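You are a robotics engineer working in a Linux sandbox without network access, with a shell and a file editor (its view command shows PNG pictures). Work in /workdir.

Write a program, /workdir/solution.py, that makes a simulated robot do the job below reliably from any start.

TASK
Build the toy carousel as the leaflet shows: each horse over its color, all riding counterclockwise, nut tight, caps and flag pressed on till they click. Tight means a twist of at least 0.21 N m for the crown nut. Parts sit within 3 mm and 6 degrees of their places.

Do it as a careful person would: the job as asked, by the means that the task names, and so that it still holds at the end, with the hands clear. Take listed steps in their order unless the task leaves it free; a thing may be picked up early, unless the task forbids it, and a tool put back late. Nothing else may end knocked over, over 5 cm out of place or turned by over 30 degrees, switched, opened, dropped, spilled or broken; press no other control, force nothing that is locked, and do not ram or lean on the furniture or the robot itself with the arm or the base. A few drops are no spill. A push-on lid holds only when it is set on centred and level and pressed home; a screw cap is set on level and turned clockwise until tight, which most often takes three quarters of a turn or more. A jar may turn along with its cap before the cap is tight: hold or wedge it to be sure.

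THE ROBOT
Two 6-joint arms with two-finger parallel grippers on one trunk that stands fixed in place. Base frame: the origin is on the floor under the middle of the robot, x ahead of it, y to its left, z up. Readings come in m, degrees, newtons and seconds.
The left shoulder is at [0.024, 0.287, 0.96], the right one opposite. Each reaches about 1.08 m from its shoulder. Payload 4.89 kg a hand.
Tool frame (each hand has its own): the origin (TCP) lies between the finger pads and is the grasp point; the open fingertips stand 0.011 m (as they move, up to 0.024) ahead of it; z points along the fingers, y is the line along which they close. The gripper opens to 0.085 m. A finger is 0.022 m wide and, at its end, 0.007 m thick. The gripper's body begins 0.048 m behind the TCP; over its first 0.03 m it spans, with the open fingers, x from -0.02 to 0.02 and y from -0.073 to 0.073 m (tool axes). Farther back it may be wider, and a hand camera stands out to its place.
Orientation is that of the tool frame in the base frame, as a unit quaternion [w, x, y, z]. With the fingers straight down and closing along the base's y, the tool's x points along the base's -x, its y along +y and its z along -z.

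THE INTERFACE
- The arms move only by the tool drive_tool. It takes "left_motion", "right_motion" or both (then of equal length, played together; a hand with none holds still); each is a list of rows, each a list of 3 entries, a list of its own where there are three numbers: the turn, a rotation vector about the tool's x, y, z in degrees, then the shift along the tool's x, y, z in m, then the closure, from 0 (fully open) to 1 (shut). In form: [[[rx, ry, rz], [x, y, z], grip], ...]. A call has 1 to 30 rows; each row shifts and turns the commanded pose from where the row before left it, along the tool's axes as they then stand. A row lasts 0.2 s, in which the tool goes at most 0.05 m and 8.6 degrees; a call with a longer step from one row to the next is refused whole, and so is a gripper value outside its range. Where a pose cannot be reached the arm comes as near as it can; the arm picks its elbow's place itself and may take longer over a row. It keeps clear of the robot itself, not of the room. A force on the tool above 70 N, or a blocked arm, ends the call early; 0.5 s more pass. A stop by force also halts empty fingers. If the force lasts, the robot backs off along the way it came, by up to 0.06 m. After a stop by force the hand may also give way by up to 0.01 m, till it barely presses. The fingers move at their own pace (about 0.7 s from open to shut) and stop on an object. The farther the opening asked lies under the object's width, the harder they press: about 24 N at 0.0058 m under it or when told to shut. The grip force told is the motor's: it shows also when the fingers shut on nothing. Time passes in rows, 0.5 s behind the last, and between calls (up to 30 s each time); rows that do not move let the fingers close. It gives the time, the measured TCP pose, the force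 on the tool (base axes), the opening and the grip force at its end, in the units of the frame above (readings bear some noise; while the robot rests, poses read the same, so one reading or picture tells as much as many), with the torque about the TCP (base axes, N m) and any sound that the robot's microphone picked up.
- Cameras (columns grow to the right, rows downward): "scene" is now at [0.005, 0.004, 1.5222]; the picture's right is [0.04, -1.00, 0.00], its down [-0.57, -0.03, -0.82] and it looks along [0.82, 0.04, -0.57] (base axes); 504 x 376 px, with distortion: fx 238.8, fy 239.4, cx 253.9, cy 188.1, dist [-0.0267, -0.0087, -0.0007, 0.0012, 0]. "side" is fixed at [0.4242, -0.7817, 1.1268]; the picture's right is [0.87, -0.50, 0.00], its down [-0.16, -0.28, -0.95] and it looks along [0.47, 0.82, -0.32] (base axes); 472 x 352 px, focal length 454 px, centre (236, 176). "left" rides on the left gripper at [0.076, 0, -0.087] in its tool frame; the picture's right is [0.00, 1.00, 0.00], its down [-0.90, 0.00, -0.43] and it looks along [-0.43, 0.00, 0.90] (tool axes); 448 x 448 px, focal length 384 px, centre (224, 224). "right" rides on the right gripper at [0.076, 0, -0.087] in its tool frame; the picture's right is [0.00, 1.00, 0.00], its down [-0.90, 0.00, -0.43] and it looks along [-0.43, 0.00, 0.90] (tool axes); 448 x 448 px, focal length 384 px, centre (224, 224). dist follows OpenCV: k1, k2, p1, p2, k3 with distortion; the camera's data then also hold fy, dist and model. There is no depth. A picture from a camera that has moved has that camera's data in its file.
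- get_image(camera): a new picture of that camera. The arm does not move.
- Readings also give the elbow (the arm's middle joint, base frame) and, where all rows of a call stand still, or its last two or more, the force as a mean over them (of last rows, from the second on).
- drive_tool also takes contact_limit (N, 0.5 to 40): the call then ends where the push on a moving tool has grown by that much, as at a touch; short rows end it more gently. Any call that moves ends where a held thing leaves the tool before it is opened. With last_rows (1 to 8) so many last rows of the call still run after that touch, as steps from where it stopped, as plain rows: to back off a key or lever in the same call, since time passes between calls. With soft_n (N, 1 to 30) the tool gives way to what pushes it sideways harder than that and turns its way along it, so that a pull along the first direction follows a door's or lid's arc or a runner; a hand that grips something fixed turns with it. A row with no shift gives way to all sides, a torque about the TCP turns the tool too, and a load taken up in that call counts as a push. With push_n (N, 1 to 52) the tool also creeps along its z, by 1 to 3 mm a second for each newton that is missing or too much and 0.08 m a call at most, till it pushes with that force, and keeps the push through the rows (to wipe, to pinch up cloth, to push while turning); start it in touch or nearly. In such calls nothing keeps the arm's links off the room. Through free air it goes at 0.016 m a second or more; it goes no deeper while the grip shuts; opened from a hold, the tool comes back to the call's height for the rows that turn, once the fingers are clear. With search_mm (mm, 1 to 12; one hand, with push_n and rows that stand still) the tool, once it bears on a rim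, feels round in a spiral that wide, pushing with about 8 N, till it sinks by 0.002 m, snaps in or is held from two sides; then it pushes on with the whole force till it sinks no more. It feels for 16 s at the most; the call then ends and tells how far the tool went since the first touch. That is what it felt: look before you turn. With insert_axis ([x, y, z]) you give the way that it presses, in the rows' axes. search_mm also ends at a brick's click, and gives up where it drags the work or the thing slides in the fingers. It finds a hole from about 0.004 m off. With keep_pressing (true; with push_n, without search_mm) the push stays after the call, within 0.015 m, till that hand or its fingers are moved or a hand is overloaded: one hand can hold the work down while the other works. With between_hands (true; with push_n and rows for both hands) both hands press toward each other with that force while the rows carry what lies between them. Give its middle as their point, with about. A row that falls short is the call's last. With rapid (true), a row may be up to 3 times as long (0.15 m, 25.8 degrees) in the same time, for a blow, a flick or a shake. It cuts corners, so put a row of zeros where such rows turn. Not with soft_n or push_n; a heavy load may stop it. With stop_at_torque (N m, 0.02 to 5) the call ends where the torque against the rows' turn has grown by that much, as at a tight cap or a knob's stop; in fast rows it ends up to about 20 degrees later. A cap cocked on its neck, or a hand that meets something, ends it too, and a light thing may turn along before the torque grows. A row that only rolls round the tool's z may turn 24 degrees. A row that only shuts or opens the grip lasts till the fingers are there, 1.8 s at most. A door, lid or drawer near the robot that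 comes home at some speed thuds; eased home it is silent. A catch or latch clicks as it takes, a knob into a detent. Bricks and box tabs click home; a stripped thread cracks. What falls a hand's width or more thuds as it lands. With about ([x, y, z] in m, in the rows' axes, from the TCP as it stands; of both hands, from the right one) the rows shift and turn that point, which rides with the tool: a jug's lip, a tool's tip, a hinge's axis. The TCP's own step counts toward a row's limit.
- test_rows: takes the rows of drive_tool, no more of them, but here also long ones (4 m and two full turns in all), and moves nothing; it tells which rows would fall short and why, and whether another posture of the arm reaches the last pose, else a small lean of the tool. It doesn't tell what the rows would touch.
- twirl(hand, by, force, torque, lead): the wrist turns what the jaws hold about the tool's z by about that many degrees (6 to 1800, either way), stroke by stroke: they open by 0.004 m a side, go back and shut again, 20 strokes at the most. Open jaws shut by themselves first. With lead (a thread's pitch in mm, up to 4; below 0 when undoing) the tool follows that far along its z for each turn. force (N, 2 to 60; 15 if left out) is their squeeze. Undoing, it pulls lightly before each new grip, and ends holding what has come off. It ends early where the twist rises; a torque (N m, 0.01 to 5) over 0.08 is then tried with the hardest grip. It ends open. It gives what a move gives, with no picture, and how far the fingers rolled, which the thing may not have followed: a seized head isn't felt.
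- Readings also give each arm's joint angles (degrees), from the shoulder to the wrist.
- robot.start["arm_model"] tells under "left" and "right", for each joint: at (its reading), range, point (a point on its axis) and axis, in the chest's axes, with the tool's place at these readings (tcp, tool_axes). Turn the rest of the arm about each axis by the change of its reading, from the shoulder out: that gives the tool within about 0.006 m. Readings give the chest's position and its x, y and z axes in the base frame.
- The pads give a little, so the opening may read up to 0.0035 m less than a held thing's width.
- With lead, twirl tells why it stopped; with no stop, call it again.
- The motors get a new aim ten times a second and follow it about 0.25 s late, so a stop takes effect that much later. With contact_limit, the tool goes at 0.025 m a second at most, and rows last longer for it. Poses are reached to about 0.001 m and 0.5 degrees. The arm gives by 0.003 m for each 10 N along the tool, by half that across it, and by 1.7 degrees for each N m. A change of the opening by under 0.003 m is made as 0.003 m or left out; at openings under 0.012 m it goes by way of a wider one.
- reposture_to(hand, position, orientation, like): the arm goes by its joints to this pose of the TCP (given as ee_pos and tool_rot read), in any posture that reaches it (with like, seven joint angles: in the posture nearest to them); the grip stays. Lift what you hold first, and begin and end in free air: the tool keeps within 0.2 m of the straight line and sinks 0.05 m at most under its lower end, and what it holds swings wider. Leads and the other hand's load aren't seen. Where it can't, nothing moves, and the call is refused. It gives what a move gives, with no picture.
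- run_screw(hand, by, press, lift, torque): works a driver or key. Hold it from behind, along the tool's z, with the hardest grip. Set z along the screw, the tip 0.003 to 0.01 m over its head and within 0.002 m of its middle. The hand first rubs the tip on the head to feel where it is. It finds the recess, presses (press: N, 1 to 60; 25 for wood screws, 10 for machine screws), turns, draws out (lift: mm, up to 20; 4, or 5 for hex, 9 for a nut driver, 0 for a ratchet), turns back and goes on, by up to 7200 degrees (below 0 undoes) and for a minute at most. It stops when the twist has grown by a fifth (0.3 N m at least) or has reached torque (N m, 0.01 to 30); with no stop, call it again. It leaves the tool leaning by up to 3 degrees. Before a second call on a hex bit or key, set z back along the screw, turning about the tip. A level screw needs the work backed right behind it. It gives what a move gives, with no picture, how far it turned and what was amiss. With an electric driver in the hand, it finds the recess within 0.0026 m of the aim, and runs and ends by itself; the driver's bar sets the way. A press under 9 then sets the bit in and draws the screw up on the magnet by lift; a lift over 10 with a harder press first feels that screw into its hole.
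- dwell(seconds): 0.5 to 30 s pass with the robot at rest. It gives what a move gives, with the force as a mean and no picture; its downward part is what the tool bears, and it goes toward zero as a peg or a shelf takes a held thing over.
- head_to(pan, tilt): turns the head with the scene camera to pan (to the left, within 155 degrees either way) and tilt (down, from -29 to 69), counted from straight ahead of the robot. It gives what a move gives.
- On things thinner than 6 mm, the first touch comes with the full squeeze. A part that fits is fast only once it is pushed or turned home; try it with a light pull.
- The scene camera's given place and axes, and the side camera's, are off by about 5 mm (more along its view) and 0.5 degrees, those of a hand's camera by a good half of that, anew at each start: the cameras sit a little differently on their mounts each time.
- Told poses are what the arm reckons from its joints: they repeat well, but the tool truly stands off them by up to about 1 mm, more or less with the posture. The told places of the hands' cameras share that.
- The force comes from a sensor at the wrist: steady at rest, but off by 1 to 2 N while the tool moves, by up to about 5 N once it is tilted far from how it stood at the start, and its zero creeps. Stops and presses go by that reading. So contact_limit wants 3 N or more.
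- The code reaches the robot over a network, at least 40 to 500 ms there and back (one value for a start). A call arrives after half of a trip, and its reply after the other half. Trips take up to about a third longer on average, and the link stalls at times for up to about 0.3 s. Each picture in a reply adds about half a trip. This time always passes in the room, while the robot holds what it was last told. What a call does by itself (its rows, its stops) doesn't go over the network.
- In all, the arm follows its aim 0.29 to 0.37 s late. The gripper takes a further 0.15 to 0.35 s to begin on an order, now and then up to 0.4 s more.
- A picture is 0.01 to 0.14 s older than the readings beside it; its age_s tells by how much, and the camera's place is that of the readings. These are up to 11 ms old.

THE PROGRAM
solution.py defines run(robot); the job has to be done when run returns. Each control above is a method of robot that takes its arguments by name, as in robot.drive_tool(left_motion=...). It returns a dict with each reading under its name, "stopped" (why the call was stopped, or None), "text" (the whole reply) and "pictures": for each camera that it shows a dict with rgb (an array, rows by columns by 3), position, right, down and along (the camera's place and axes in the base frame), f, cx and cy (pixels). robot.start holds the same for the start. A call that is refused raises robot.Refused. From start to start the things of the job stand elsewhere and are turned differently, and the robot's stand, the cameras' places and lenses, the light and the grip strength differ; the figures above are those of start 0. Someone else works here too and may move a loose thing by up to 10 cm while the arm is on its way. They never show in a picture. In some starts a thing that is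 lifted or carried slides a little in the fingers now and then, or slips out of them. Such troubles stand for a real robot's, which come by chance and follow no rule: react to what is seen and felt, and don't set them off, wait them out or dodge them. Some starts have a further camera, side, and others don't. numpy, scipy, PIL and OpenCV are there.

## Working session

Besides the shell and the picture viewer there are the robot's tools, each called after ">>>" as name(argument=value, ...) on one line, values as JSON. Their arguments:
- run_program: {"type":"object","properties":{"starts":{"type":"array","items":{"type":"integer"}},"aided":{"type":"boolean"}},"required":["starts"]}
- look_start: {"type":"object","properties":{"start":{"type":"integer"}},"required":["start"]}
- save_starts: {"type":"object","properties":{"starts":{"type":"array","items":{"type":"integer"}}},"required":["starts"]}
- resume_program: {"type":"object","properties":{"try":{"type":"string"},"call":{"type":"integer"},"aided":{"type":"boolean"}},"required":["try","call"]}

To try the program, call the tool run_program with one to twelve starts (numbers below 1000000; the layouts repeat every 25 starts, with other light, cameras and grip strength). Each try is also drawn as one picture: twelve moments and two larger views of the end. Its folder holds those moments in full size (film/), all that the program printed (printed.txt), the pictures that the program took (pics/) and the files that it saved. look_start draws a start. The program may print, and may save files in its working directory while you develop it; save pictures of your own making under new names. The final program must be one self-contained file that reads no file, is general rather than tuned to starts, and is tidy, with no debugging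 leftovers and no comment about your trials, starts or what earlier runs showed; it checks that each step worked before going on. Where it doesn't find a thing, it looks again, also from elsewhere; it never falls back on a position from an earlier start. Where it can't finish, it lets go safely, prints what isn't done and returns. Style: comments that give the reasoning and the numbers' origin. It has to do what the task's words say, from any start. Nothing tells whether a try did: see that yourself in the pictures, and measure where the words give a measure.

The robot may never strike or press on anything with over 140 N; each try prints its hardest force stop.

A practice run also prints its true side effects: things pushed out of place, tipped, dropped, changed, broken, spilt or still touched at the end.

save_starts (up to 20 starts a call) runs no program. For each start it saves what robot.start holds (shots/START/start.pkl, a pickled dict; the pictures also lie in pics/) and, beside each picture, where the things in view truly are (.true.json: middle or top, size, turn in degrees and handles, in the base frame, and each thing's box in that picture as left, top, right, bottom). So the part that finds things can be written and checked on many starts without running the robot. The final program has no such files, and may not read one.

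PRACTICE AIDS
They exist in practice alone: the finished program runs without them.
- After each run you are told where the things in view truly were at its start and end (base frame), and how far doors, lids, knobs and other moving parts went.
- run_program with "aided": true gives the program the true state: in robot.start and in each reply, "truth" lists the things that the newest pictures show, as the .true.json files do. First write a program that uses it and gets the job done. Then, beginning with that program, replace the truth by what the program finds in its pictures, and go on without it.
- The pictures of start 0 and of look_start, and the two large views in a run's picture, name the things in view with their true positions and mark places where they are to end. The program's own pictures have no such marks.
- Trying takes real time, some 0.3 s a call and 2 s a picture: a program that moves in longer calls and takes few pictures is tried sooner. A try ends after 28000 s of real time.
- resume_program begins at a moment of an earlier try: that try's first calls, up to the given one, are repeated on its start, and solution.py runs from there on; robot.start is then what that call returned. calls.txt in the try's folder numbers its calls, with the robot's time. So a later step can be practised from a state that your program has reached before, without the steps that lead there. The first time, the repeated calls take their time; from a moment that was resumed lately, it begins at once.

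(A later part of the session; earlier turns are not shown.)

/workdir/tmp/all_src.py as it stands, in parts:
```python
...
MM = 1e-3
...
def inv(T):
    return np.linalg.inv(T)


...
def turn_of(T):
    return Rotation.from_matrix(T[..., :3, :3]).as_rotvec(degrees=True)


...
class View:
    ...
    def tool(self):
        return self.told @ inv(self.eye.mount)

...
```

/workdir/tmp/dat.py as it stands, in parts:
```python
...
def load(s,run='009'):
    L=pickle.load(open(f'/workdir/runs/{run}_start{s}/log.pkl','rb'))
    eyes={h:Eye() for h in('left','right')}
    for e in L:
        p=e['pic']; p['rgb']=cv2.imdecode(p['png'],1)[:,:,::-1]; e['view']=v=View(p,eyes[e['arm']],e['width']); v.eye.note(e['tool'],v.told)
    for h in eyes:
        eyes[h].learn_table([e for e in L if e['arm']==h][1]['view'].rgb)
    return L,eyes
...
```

```bash
cd /workdir/tmp; cat > m9.py <<'E'
from dat import *
L,eyes=load(29)
for e in L[:60]:
    v=e['view']; print(e['tag'][:7].ljust(7),e['arm'][0],'aim',e['aim'][:3,3]/MM,'pic-aim',(v.tool[:3,3]-e['aim'][:3,3])/MM,turn_of(v.tool@inv(e['aim'])),'read-aim',(e['tool'][:3,3]-e['aim'][:3,3])/MM)
E
python m9.py | sed -n '1,4p;18,48p'; python - <<'E'
import pickle
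L=pickle.load(open('/workdir/runs/009_start29/log.pkl','rb')); print({k:v for k,v in L[20]['pic'].items() if k!='png'})
E
```

```text
survey  l aim [ 660.  440. 1060.] pic-aim [-0.31  0.92  0.17] [-0.02 -0.01 -0.08] read-aim [-0.4  1.2  0. ]
survey  l aim [ 660.  140. 1060.] pic-aim [-0.7   0.92 -0.23] [-0.03 -0.02 -0.07] read-aim [-0.7  0.7 -0.2]
survey  l aim [ 820.  150. 1050.] pic-aim [-0.32  0.63  0.35] [-0.02  0.14 -0.02] read-aim [-0.3  0.7 -0.1]
deck    l aim [812.09  84.98 907.75] pic-aim [-0.93  0.99  0.82] [-0.08  0.12  0.05] read-aim [-0.49  0.92  0.65]
pre     l aim [672.   181.   906.26] pic-aim [-0.77  0.8   0.07] [ 0.07  0.   -0.12] read-aim [-0.6   0.6  -0.06]
at      l aim [672.   181.   846.26] pic-aim [ 0.34 -0.29  0.07] [ 0.06  0.   -0.11] read-aim [ 0.5  -0.2   0.14]
closed  l aim [672.   181.   846.26] pic-aim [ 0.29  0.56 -0.13] [0.03 0.01 0.19] read-aim [0.5  0.8  0.34]
lifted  l aim [672.   181.   896.26] pic-aim [ 0.31  0.7  -0.33] [0.05 0.   0.2 ] read-aim [ 0.2   0.5  -0.16]
carried l aim [680.   100.   976.26] pic-aim [ 0.32  0.2  -0.11] [ 0.06 -0.01  0.19] read-aim [ 0.2   0.3  -0.06]
back    l aim [672.   181.   886.26] pic-aim [ 0.49  0.2  -0.44] [0.05 0.02 0.2 ] read-aim [ 0.7  -0.1  -0.56]
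after   l aim [672.   181.   905.26] pic-aim [0.13 0.18 0.29] [ 0.06 -0.01  0.18] read-aim [0.1  0.   0.04]
pre     r aim [ 759.34 -300.06  845.9 ] pic-aim [0.83 0.27 0.27] [-0.07 -0.32 -0.34] read-aim [ 0.76 -0.04  0.5 ]
at      r aim [ 759.34 -300.06  785.9 ] pic-aim [-0.92  0.35 -0.31] [-0.04  0.17  0.14] read-aim [-0.74  0.26 -0.4 ]
closed  r aim [ 759.34 -300.06  785.9 ] pic-aim [-0.83  0.35 -0.32] [-0.04  0.18  0.15] read-aim [-0.74  0.26 -0.2 ]
lifted  r aim [ 759.34 -300.06  835.9 ] pic-aim [-0.85  0.14 -0.24] [-0.05  0.19  0.15] read-aim [-0.84 -0.14 -0.2 ]
carried r aim [ 680.  -100.   915.9] pic-aim [-0.88 -0.87  0.12] [-0.02  0.17  0.15] read-aim [-0.9 -0.8 -0.1]
back    r aim [ 759.34 -300.06  825.9 ] pic-aim [-0.62  0.15 -0.02] [-0.04  0.17  0.14] read-aim [-0.34 -0.24 -0.2 ]
after   r aim [ 759.34 -300.06  844.9 ] pic-aim [-0.68  0.28  0.09] [-0.03  0.19  0.17] read-aim [-0.54 -0.34  0.4 ]
pre     r aim [ 819.5  -233.13  845.9 ] pic-aim [-0.65 -0.    0.24] [0.11 0.36 0.32] read-aim [-0.3   0.03  0.3 ]
at      r aim [ 819.5  -233.13  785.9 ] pic-aim [-0.07 -0.09  0.09] [ 0.11 -0.14  0.34] read-aim [ 0.1   0.23 -0.  ]
closed  r aim [ 819.5  -233.13  785.9 ] pic-aim [-0.08  0.04 -0.71] [ 0.09 -0.12 -0.16] read-aim [ 0.1   0.13 -0.8 ]
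lifted  r aim [ 819.5  -233.13  835.9 ] pic-aim [-0.07  0.04 -0.3 ] [ 0.09 -0.13 -0.17] read-aim [ 0.4   0.23 -0.3 ]
carried r aim [ 680.  -100.   915.9] pic-aim [-0.83  0.14 -1.11] [ 0.11 -0.15 -0.16] read-aim [-0.9  0.3 -1.2]
back    r aim [ 819.5  -233.13  825.9 ] pic-aim [ 0.24 -0.36 -0.69] [ 0.09 -0.14 -0.17] read-aim [ 0.2  -0.47 -0.4 ]
after   r aim [ 819.5  -233.13  844.9 ] pic-aim [-0.5   0.04 -0.21] [ 0.09 -0.12 -0.18] read-aim [-0.1   0.33 -0.2 ]
pre     r aim [ 683.67 -304.74  845.9 ] pic-aim [-0.31  0.08 -1.23] [-0.02 -0.16 -0.05] read-aim [-0.17  0.34 -0.7 ]
at      r aim [ 683.67 -304.74  785.9 ] pic-aim [-0.14 -1.05  0.27] [-0.02 -0.15 -0.08] read-aim [ 0.23 -0.96  0.5 ]
closed  r aim [ 683.67 -304.74  785.9 ] pic-aim [-0.15 -1.06  0.37] [-0.02 -0.15 -0.08] read-aim [ 0.13 -0.96  0.6 ]
lifted  r aim [ 683.67 -304.74  835.9 ] pic-aim [-0.16 -1.16  0.06] [-0.02 -0.15 -0.09] read-aim [-0.27 -0.76  0.3 ]
carried r aim [ 680.  -100.   915.9] pic-aim [-0.36 -0.34 -0.86] [ 0.01 -0.16 -0.08] read-aim [ 0.  -0.2 -0.5]
back    r aim [ 683.67 -304.74  825.9 ] pic-aim [ 0.08 -0.83  0.67] [-0.01 -0.16 -0.07] read-aim [-0.17 -0.86  0.8 ]
after   r aim [ 683.67 -304.74  844.9 ] pic-aim [-0.13 -0.57  0.59] [-0.03 -0.16 -0.07] read-aim [ 0.03 -0.56  0.7 ]
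pre     r aim [ 894.   -274.    916.99] pic-aim [-0.01 -0.59  0.9 ] [-0.42 -0.29 -0.27] read-aim [ 0.1  -0.6   1.21]
at      r aim [ 894.   -274.    856.99] pic-aim [-0.66  0.52  0.36] [0.13 0.13 0.24] read-aim [-0.5   0.4   0.31]
closed  r aim [ 894.   -274.    856.99] pic-aim [-0.66  0.53  0.36] [0.13 0.13 0.24] read-aim [-0.5   0.4   0.31]
{'position': array([0.5969, 0.1949, 0.9831]), 'right': array([0.1701, 0.9854, 0.0012]), 'down': array([ 0.8896, -0.154 ,  0.4301]), 'along': array([ 0.424 , -0.0721, -0.9028]), 'f': 384.2, 'cx': 224.0, 'cy': 224.0, 'age_s': 0.026}
```

```bash
cd /workdir; ls -la . src dev tmp runs; cat build.sh; cat src/a_geom.py src/b_shapes.py
```

```text
.:
total 80
drwxr-xr-x  9 agent agent  4096 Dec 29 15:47 .
drwxr-xr-x 22 root  root   4096 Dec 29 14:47 ..
-rwxr-xr-x  1 agent agent   213 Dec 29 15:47 build.sh
drwxr-xr-x  2 agent agent  4096 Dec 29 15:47 dev
drwxr-xr-x  2 agent agent  4096 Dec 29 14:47 pics
drwxr-xr-x 19 agent agent  4096 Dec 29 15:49 runs
drwxr-xr-x 27 agent agent  4096 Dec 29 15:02 shots
-rw-r--r--  1 agent agent 38391 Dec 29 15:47 solution.py
drwxr-xr-x  2 agent agent  4096 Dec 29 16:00 src
drwxr-xr-x  3 agent agent  4096 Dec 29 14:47 start0
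drwxr-xr-x  3 agent agent  4096 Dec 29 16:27 tmp

dev:
total 44
drwxr-xr-x 2 agent agent 4096 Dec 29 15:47 .
drwxr-xr-x 9 agent agent 4096 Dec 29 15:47 ..
-rw-r--r-- 1 agent agent 1756 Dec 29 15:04 e1.py
-rw-r--r-- 1 agent agent 2983 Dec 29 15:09 e2.py
-rw-r--r-- 1 agent agent 3022 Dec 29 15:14 e3.py
-rw-r--r-- 1 agent agent 2745 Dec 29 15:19 e4.py
-rw-r--r-- 1 agent agent  451 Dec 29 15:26 e5.py
-rw-r--r-- 1 agent agent 5927 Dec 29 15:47 e6.py
-rw-r--r-- 1 agent agent 4447 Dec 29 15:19 xlib.py

runs:
total 76
drwxr-xr-x 19 agent agent 4096 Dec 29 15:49 .
drwxr-xr-x  9 agent agent 4096 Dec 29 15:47 ..
drwxr-xr-x  4 agent agent 4096 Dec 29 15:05 004_start0
drwxr-xr-x  4 agent agent 4096 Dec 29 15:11 005_start20
drwxr-xr-x  4 agent agent 4096 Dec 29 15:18 006_start20
drwxr-xr-x  4 agent agent 4096 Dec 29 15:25 007_start20
drwxr-xr-x  4 agent agent 4096 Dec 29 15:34 008_start20
drwxr-xr-x  4 agent agent 4096 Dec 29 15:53 009_start25
drwxr-xr-x  4 agent agent 4096 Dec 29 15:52 009_start26
drwxr-xr-x  4 agent agent 4096 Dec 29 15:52 009_start27
drwxr-xr-x  4 agent agent 4096 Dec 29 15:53 009_start28
drwxr-xr-x  4 agent agent 4096 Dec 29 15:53 009_start29
drwxr-xr-x  4 agent agent 4096 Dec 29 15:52 009_start30
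drwxr-xr-x  4 agent agent 4096 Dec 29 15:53 009_start31
drwxr-xr-x  4 agent agent 4096 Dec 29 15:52 009_start32
drwxr-xr-x  4 agent agent 4096 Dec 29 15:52 009_start33
drwxr-xr-x  4 agent agent 4096 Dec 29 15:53 009_start34
drwxr-xr-x  4 agent agent 4096 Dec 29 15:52 009_start35
drwxr-xr-x  4 agent agent 4096 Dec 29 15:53 009_start36

src:
total 72
drwxr-xr-x 2 agent agent  4096 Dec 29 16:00 .
drwxr-xr-x 9 agent agent  4096 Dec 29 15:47 ..
-rw-r--r-- 1 agent agent  2709 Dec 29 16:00 a_geom.py
-rw-r--r-- 1 agent agent 12473 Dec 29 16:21 b_shapes.py
-rw-r--r-- 1 agent agent  8647 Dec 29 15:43 c_arm.py
-rw-r--r-- 1 agent agent 18325 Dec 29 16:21 d_sight.py
-rw-r--r-- 1 agent agent  9082 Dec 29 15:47 e_plan.py

tmp:
total 84456
drwxr-xr-x 3 agent agent     4096 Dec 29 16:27 .
drwxr-xr-x 9 agent agent     4096 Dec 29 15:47 ..
-rw-r--r-- 1 agent agent 70138590 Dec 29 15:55 S.pkl
-rw-r--r-- 1 agent agent  2141076 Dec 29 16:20 a.png
-rw-r--r-- 1 agent agent    51236 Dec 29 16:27 all_src.py
-rw-r--r-- 1 agent agent  1609689 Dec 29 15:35 b.png
-rw-r--r-- 1 agent agent     3234 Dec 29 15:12 ba.py
-rw-r--r-- 1 agent agent     8005 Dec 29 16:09 cal.pkl
-rw-r--r-- 1 agent agent     1411 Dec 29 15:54 col.py
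-rw-r--r-- 1 agent agent     2172 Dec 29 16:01 dat.py
-rw-r--r-- 1 agent agent     1101 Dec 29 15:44 feas.py
-rw-r--r-- 1 agent agent     1048 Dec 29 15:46 feas2.py
-rw-r--r-- 1 agent agent      918 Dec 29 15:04 geo.py
-rw-r--r-- 1 agent agent     1451 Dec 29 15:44 lay.py
-rw-r--r-- 1 agent agent      575 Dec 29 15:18 log.py
drwxr-xr-x 2 agent agent     4096 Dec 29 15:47 m
-rw-r--r-- 1 agent agent  3237963 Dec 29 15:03 m0.png
-rw-r--r-- 1 agent agent  3159434 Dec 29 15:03 m1.png
-rw-r--r-- 1 agent agent      184 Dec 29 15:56 m1.py
-rw-r--r-- 1 agent agent      258 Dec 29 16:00 m2.py
-rw-r--r-- 1 agent agent      293 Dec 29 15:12 m20.pkl
-rw-r--r-- 1 agent agent      751 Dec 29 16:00 m3.py
-rw-r--r-- 1 agent agent     1019 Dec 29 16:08 m4.py
-rw-r--r-- 1 agent agent     1482 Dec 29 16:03 m5.py
-rw-r--r-- 1 agent agent      574 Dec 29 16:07 m6.py
-rw-r--r-- 1 agent agent     1274 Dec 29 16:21 m7.py
-rw-r--r-- 1 agent agent      835 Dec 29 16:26 m8.py
-rw-r--r-- 1 agent agent      253 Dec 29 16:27 m9.py
-rw-r--r-- 1 agent agent     1295 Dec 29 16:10 mk.py
-rw-r--r-- 1 agent agent     1022 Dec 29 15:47 mock0.py
-rw-r--r-- 1 agent agent      762 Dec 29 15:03 mont.py
-rw-r--r-- 1 agent agent     1349 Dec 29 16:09 near.py
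-rw-r--r-- 1 agent agent     1023 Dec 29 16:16 o1.txt
-rw-r--r-- 1 agent agent     5974 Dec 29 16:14 opt.py
-rw-r--r-- 1 agent agent     1526 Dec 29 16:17 opt2.py
-rw-r--r-- 1 agent agent     1858 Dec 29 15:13 rect.py
-rw-r--r-- 1 agent agent  1572138 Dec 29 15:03 s0_left.png
-rw-r--r-- 1 agent agent  1346761 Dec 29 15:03 s0_right.png
-rw-r--r-- 1 agent agent  1449841 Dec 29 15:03 s0_scene.png
-rw-r--r-- 1 agent agent  1571665 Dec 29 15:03 s0_side.png
-rw-r--r-- 1 agent agent    42157 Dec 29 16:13 scenes.pkl
-rw-r--r-- 1 agent agent      306 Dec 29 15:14 t.py
-rw-r--r-- 1 agent agent      783 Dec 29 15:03 tab.py
-rw-r--r-- 1 agent agent      231 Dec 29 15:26 tr.py
-rw-r--r-- 1 agent agent      808 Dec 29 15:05 v.py
#!/bin/sh
# usage: build.sh files... -> solution.py
cd /workdir; cat "$@" > solution.py; python -m pyflakes solution.py 2>/dev/null; python -c "import ast;ast.parse(open('solution.py').read())"; wc -l solution.py
from functools import cached_property

import cv2
import numpy as np
from scipy.ndimage import gaussian_filter1d
from scipy.spatial.transform import Rotation

MM = 1e-3
UP = np.array([0.0, 0.0, 1.0])


# ---------------------------------------------------------------------------------------
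# Poses are 4 x 4 matrices (or stacks of them), lengths metres, angles degrees.
# ---------------------------------------------------------------------------------------

def pose(turn=(0, 0, 0), place=(0, 0, 0)):
    """A pose from a rotation vector (or a stack of them) and a position."""
    turn, place = np.broadcast_arrays(np.asarray(turn, float), np.asarray(place, float))
    T = np.zeros(turn.shape[:-1] + (4, 4))
    R = Rotation.from_rotvec(np.radians(turn).reshape(-1, 3)).as_matrix()
    T[..., :3, :3] = R.reshape(turn.shape + (3,))
    T[..., :3, 3] = place
    T[..., 3, 3] = 1
    return T


def shift(x=0.0, y=0.0, z=0.0):
    return pose(place=(x, y, z))


def spin(angle):
    return pose(np.multiply.outer(angle, UP))


def pitch(angle):
    return pose(np.multiply.outer(angle, (0, 1, 0)))


def moved(T, by):
    """The pose T, shifted in the base frame."""
    T = T.copy()
    T[..., :3, 3] += by
    return T


def inv(T):
    return np.linalg.inv(T)


def put(T, points):
    """Points (n x 3) of a body, where the pose (or each of the poses) T puts them."""
    return points @ np.swapaxes(T[..., :3, :3], -1, -2) + T[..., None, :3, 3]


def turn_of(T):
    return Rotation.from_matrix(T[..., :3, :3]).as_rotvec(degrees=True)


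def norm(v):
    return np.linalg.norm(v, axis=-1)


def unit(v):
    return v / np.maximum(norm(v)[..., None], 1e-12)


def wrap(angle):
    return (angle + 180) % 360 - 180


def bearing(v):
    return np.degrees(np.arctan2(v[..., 1], v[..., 0]))


def lean(T):
    """The angle between a body's z axis and the vertical."""
    return np.degrees(np.arccos(np.clip(T[..., 2, 2], -1, 1)))


def stood_up(T):
    """The nearest pose to T whose z axis is vertical."""
    axis = unit(np.cross(T[:3, 2], UP)) if T[2, 2] > -0.9999 else T[:3, 0]
    return pose(axis * lean(T), T[:3, 3]) @ moved(T, -T[:3, 3])


def chain(a, b, radius, count):
    """Balls (x, y, z, radius) in a row from a to b."""
    return np.c_[np.linspace(a, b, count), np.full(count, radius)]


# The tool with its fingers straight down, closing along the base's y.
DOWN = pitch(180)


def tool_at(place, heading=0.0, tilt=0.0):
    """The tool at a place; its fingers swing by tilt from straight down toward heading."""
    return moved(spin(heading) @ pitch(-np.asarray(tilt)) @ DOWN, place)


class Trouble(Exception):
    """A step did not work; the caller looks again and tries anew."""


# ---------------------------------------------------------------------------------------
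# The kit. All figures here are millimetres, measured on the parts with the hand cameras.
# A part's frame has its origin under the middle of its bore and z up along the bore.
# ---------------------------------------------------------------------------------------

class Turned:
    """A solid of revolution. Each (r, z, colour) starts a stretch of its outline, which
    runs outward along the bottom, up the side and inward along the top."""

    def __init__(self, outline, at=(0, 0, 0)):
        self.rz = np.array([p[:2] for p in outline], float) * MM
        self.colours = [p[2] for p in outline[:-1]]
        self.at = np.array(at, float) * MM

    def hits(self, eye, rays):
        """For each ray from eye: how far it goes to each stretch (inf where it misses)."""
        eye = eye - self.at
        (r0, z0), (dr, dz) = self.rz[:-1].T, np.diff(self.rz, axis=0).T
        flat, climb = rays[:, :2], rays[:, 2:]
        a, b, c = (flat ** 2).sum(1)[:, None], (flat @ eye[:2])[:, None], eye[:2] @ eye[:2]
        # On a cone's face, dz * radius equals u + v * distance: a quadratic.
        u, v = r0 * dz + dr * (eye[2] - z0), dr * climb
        root = dz ** 2 * (b * b - a * c) + a * u * u - 2 * b * u * v + c * v * v
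        far = np.full(root.shape, np.inf)
        with np.errstate(all='ignore'):
            for sign in (1, -1):
                t = (u * v - dz ** 2 * b + sign * dz * np.sqrt(root)) / (dz ** 2 * a - v * v)
                r, z = np.sqrt(a * t * t + 2 * b * t + c) - r0, eye[2] + t * climb - z0
                along = (r * dr + z * dz) / (dr ** 2 + dz ** 2)
                on = (t > 0) & (along >= 0) & (along <= 1) & (abs(r * dz - z * dr) < 1e-9)
                far = np.where(on & (t < far), t, far)
        return far

    def edges(self, eye, spacing):
        """Points on the lines that may show as edges from eye, with their directions."""
        eye = eye - self.at
        step = np.diff(self.rz, axis=0)
        out = unit(step[:, ::-1] * (1, -1))
        reach, toward = norm(eye[:2]), np.arctan2(eye[1], eye[0])
        points, directions = [], []
        for i, (r, z) in enumerate(self.rz):
            if r == 0:
                continue
            count = int(np.clip(2 * np.pi * r / spacing, 12, 120))
            a = np.arange(count) * 2 * np.pi / count
            sides = [k for k in (i - 1, i) if 0 <= k < len(step)]
            faces = [out[k, 0] * (reach * np.cos(a - toward) - r) + out[k, 1] * (eye[2] - z) > 0
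                     for k in sides]
            plain = len(sides) == 2 and self.colours[i - 1] == self.colours[i]
            a = a[faces[0] ^ faces[1] if plain else faces[0] | faces[-1]]
            points.append(np.c_[r * np.cos(a), r * np.sin(a), z + 0 * a])
            directions.append(np.c_[-np.sin(a), np.cos(a), 0 * a])
        for (r, z), (dr, dz), (nr, nz) in zip(self.rz, step, out):
            cosine = (r * nr - nz * (eye[2] - z)) / (nr * reach) if nr > 0.01 else 2
            if abs(cosine) < 1:
                count = int(np.hypot(dr, dz) / spacing) + 1
                s = (np.arange(count)[:, None] + 0.5) / count
                for a in (toward + np.arccos(cosine), toward - np.arccos(cosine)):
                    way = np.array([dr * np.cos(a), dr * np.sin(a), dz])
                    points.append((r * np.cos(a), r * np.sin(a), z) + s * way)
                    directions.append(unit(way) + 0 * s)
        return np.vstack(points) + self.at, np.vstack(directions)

    def corners(self):
        a = np.radians(np.arange(0, 360, 22.5))
        return np.vstack([np.c_[r * np.cos(a), r * np.sin(a), z + 0 * a]
                          for r, z in self.rz if r > 0]) + self.at


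class Plate:
    """An outline in x and z, drawn out between two values of y."""

    def __init__(self, outline, y, colour):
        self.xz = np.array(outline, float) * MM
        self.y = np.array(y, float) * MM
        self.colours = [colour]

    def hits(self, eye, rays):
        start, step = self.xz - eye[::2], np.roll(self.xz, -1, 0) - self.xz
        x, y, z = rays.T[:, :, None]
        with np.errstate(all='ignore'):
            # Seen along y, a ray crosses the outline at t. Between the two faces it is
            # inside after an odd number of crossings (counted from its far end).
            across = x * step[:, 1] - z * step[:, 0]
            t = (start[:, 0] * step[:, 1] - start[:, 1] * step[:, 0]) / across
            along = (start[:, 0] * z - start[:, 1] * x) / across
            first, last = np.sort((self.y - eye[1]) / y, axis=1).T[:, :, None]
            first = np.maximum(first, 0)
            crossed = (along >= 0) & (along < 1) & (t > first)
            far = np.where(crossed, t, np.inf).min(1, keepdims=True)
            far = np.where(crossed.sum(1, keepdims=True) % 2, first, far)
        return np.where(far < last, far, np.inf)

    def edges(self, eye, spacing):
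        front, back = self.corners().reshape(2, -1, 3)
        starts = np.vstack([front, back, front])
        steps = np.vstack([np.roll(front, -1, 0), np.roll(back, -1, 0), back]) - starts
        counts = (norm(steps) / spacing).astype(int) + 1
        line = np.repeat(np.arange(len(steps)), counts)
        s = np.concatenate([(np.arange(n) + 0.5) / n for n in counts])
        return starts[line] + s[:, None] * steps[line], unit(steps)[line]

    def corners(self):
        return np.vstack([np.insert(self.xz, 1, y, axis=1) for y in self.y])


def box(x, y, z, colour):
    return Plate([(x[0], z[0]), (x[1], z[0]), (x[1], z[1]), (x[0], z[1])], y, colour)


class Shape:
    """Solids for the cameras, and balls that cover them for keeping clear. The heart is the
    height of the patch of colour that it is found by, if that isn't at its middle."""

    def __init__(self, solids, balls=None, is_round=False, heart=None):
        self.solids, self.is_round = solids, is_round
        self.balls = None if balls is None else np.vstack(balls) * MM
        self.corners = np.vstack([s.corners() for s in solids])
        self.middle = (self.corners.min(0) + self.corners.max(0)) / 2
        self.heart = self.middle if heart is None else heart * MM * UP
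        self.radius = norm(self.corners - self.middle).max() * 1.03
        self.height = self.corners[:, 2].max()
        self.colours = [c for s in solids for c in s.colours]


def ring_of_balls(r, z, radius, count):
    a = np.arange(count) * 2 * np.pi / count
    return np.c_[r * np.cos(a), r * np.sin(a), z + 0 * a, radius + 0 * a]


# The discs in their order round the deck, counterclockwise from the deck's -y.
COLOURS = ('pink', 'blue', 'yellow', 'green', 'white')
SEATS = {c: spin(72 * k - 90) @ shift(72 * MM) for k, c in enumerate(COLOURS)}
RACK_HOLES = [shift(48 * MM * k, 0, 5 * MM) for k in range(-2, 3)]
DECK_TOP, HOLE_DEPTH, ROD_TOP = 30 * MM, 20 * MM, 206 * MM

DECK = Shape(
    [Turned([(105.6, 0, 'red'), (105.6, 8, 'red'), (103.6, 10, 'red'), (100, 10, 'wood'),
             (100, 28.3, 'wood'), (98.2, 30, 'wood'), (3.75, 30, 'gold'), (3.75, 189, 'gold'),
             (2.9, 189, 'gold'), (2.9, 204, 'gold'), (2.1, 206, 'gold'), (0, 206, None)])]
    + [Turned([(18.9, 0, c), (4.05, 0, 'dark'), (0, 0, None)], SEATS[c][:3, 3] / MM + 30.2 * UP)
       for c in COLOURS],
    [ring_of_balls(90, 16, 16, 24)], is_round=True, heart=28)
RACK = Shape(
    [box((-115, 115), (-22, 22), (0, 23.8), 'wood')]
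    + [Turned([(4.85, 0, 'dark'), (0, 0, None)], (48 * k, 0, 23.9)) for k in range(-2, 3)],
    [chain((-104, y, 12), (104, y, 12), 12, 15) for y in (-11, 11)])
COLUMN = Shape(
    [Turned([(0, 0, 'dark'), (4.4, 0, 'cream'), (18.3, 0, 'cream'), (19.1, 0.8, 'cream'),
             (19.1, 7.5, 'red'), (19.1, 16, 'cream'), (19.1, 47.6, 'red'), (19.1, 56, 'cream'),
             (19.1, 87.7, 'red'), (19.1, 96.3, 'cream'), (19.1, 104.2, 'cream'),
             (18.3, 105, 'cream'), (4.4, 105, 'dark'), (0, 105, None)])],
    [chain((0, 0, 19), (0, 0, 86), 19, 6)], is_round=True)
POLE = Shape(
    [Turned([(0, 0, 'gold'), (3.8, 0, 'gold'), (3.8, 41, 'gold'), (7.15, 41, 'gold'),
             (7.15, 53.2, 'gold'), (3.8, 53.2, 'gold'), (3.8, 104.4, 'gold'),
             (2.5, 108.5, 'gold'), (0, 108.5, None)])],
    [chain((0, 0, 4), (0, 0, 105), 4, 18), chain((0, 0, 45), (0, 0, 49), 7.2, 2)],
    is_round=True)
CAP = Shape(
    [Turned([(0, 0, 'dark'), (4, 0, 'red'), (8.6, 0, 'red'), (8.85, 12, 'red'),
             (8.35, 13.8, 'red'), (6.4, 15.7, 'red'), (3.75, 16.5, 'red'), (0, 16.5, None)])],
    [[(0, 0, 8.3, 8.9)]], is_round=True)
CANOPY = Shape(
    [Turned([(104.4, 0, 'stripes'), (104.4, 12.8, 'stripes'), (60, 25, 'stripes'),
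             (14.85, 40.8, 'blue'), (14.85, 54.8, 'blue'), (4.4, 54.8, 'dark'), (0, 54.8, None)])],
    [ring_of_balls(97, 8, 8, 40), ring_of_balls(60, 14, 12, 16), [(0, 0, 41, 15)]],
    is_round=True, heart=50)
NUT = Shape(
    [Turned([(0, 0, 'dark'), (4.05, 0, 'gold'), (10, 0, 'gold'), (10, 2.5, 'gold'),
             (13.5, 2.5, 'gold'), (13.5, 12.6, 'gold'), (4.05, 12.6, 'dark'), (0, 12.6, None)])],
    [ring_of_balls(7.5, 6.3, 6.3, 8)], is_round=True)
FLAG = Shape(
    [Turned([(0, 0, 'dark'), (3.1, 0, 'blue'), (9.5, 0, 'blue'), (9.5, 12.7, 'blue'),
             (8.3, 14.8, 'blue'), (5.3, 16.6, 'blue'), (1.05, 16.6, 'gold'),
             (1.05, 43.3, 'gold'), (0, 43.3, None)]),
     Plate([(0.5, 27.3), (25.8, 34.8), (0.5, 41.7)], (-0.4, 0.4), 'gold')],
    [[(0, 0, 8.5, 9.5)], chain((0, 0, 20), (0, 0, 42), 2, 7), chain((4, 0, 31), (24, 0, 35), 2, 5),
     chain((4, 0, 39), (18, 0, 36), 2, 4)], heart=9)


def horse_shape(colour):
    """The horse looks along its x axis."""
    body = [(-28.6, 0), (-20.2, 0), (-16.9, 12), (-10.9, 20), (11.3, 20), (16.3, 11.8), (18.5, 0),
            (26.8, 0), (24.8, 15.3), (26.7, 32.3), (24.5, 43.3), (26.4, 45.2), (34.8, 42.5),
            (37.1, 46.3), (37.5, 48.8), (25.1, 59.6), (22.2, 65.3), (19.2, 59.3), (13.1, 53.1),
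            (8.4, 39.3), (-17.9, 39.3), (-20.7, 38.4), (-26.2, 32.4), (-24.4, 15.7)]
    tail = [(-24.1, 35.6), (-31, 36.1), (-33.7, 34.3), (-36.5, 26.4), (-33.8, 15), (-29.7, 28.5)]
    mane = [(8.6, 41.3), (6.8, 43.4), (10, 54.2), (15.2, 60.8), (19.6, 60.7), (12.8, 53.4)]
    return Shape(
        [Plate(body, (-7.85, 7.85), colour), Plate(tail, (-3.45, 3.45), 'brown'),
         Plate(mane, (-3.45, 3.45), 'brown'), box((-9.9, 8.1), (-8, 8), (26.5, 38.8), 'gold'),
         Turned([(4.7, 0, 'dark'), (0, 0, None)], (0, 0, 39.4))],
        [chain((-28, 0, 30), (20, 0, 32), 8, 7), chain((16, 0, 48), (22, 0, 57), 8, 2),
         [(31, 0, 49, 8)], chain((-23, 0, 8), (-19, 0, 19), 8, 2),
         chain((22, 0, 8), (19, 0, 19), 8, 2)])


class Part:
    """One thing on the table, with what is known of it."""

    def __init__(self, kind, shape, colour, name=None):
        self.kind, self.shape, self.colour, self.name = kind, shape, colour, name or kind
        self.pose = None    # None while it is not known where the part is
        self.seat = None    # where on the carousel it sits, once it does

    def middle(self):
        return put(self.pose, self.shape.middle[None])[0]

    def posts(self):
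        """Upright cylinders (x, y, top, radius), standing on the table, that cover it."""
        if self.shape.is_round and lean(self.pose) < 8:
            rz = self.shape.solids[0].rz
            rz = np.vstack([np.linspace(a, b, 2 + int(min(abs(b - a)) / (2 * MM)))
                            for a, b in zip(rz, rz[1:])])
            rz = np.unique(rz, axis=0)
            rz = rz[(rz[:, None] <= rz).all(2).sum(1) == 1]
            return np.c_[put(self.pose, rz[:, 1:] * UP), rz[:, 0]]
        balls = self.shape.balls
        return np.c_[put(self.pose, balls[:, :3]) + balls[:, 3:] * UP, balls[:, 3]]


def clearance(centres, radii, posts):
    """The least gap between a set of balls (... x n x 3) and the posts. As the posts reach
    down to the table, what is clear in one pose is also clear anywhere straight above it."""
    gap = np.full(centres.shape[:-1], 0.1)
    for x, y, top, radius in posts:
        above = centres[..., 2] - top
        near = above < radii + 0.03
        aside = np.hypot(centres[..., 0][near] - x, centres[..., 1][near] - y) - radius
        above = above[near]
        away = np.where(above > 0, np.hypot(np.maximum(aside, 0), above), aside)
        gap[near] = np.minimum(gap[near], away)
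    return (gap - radii).min(-1)
```

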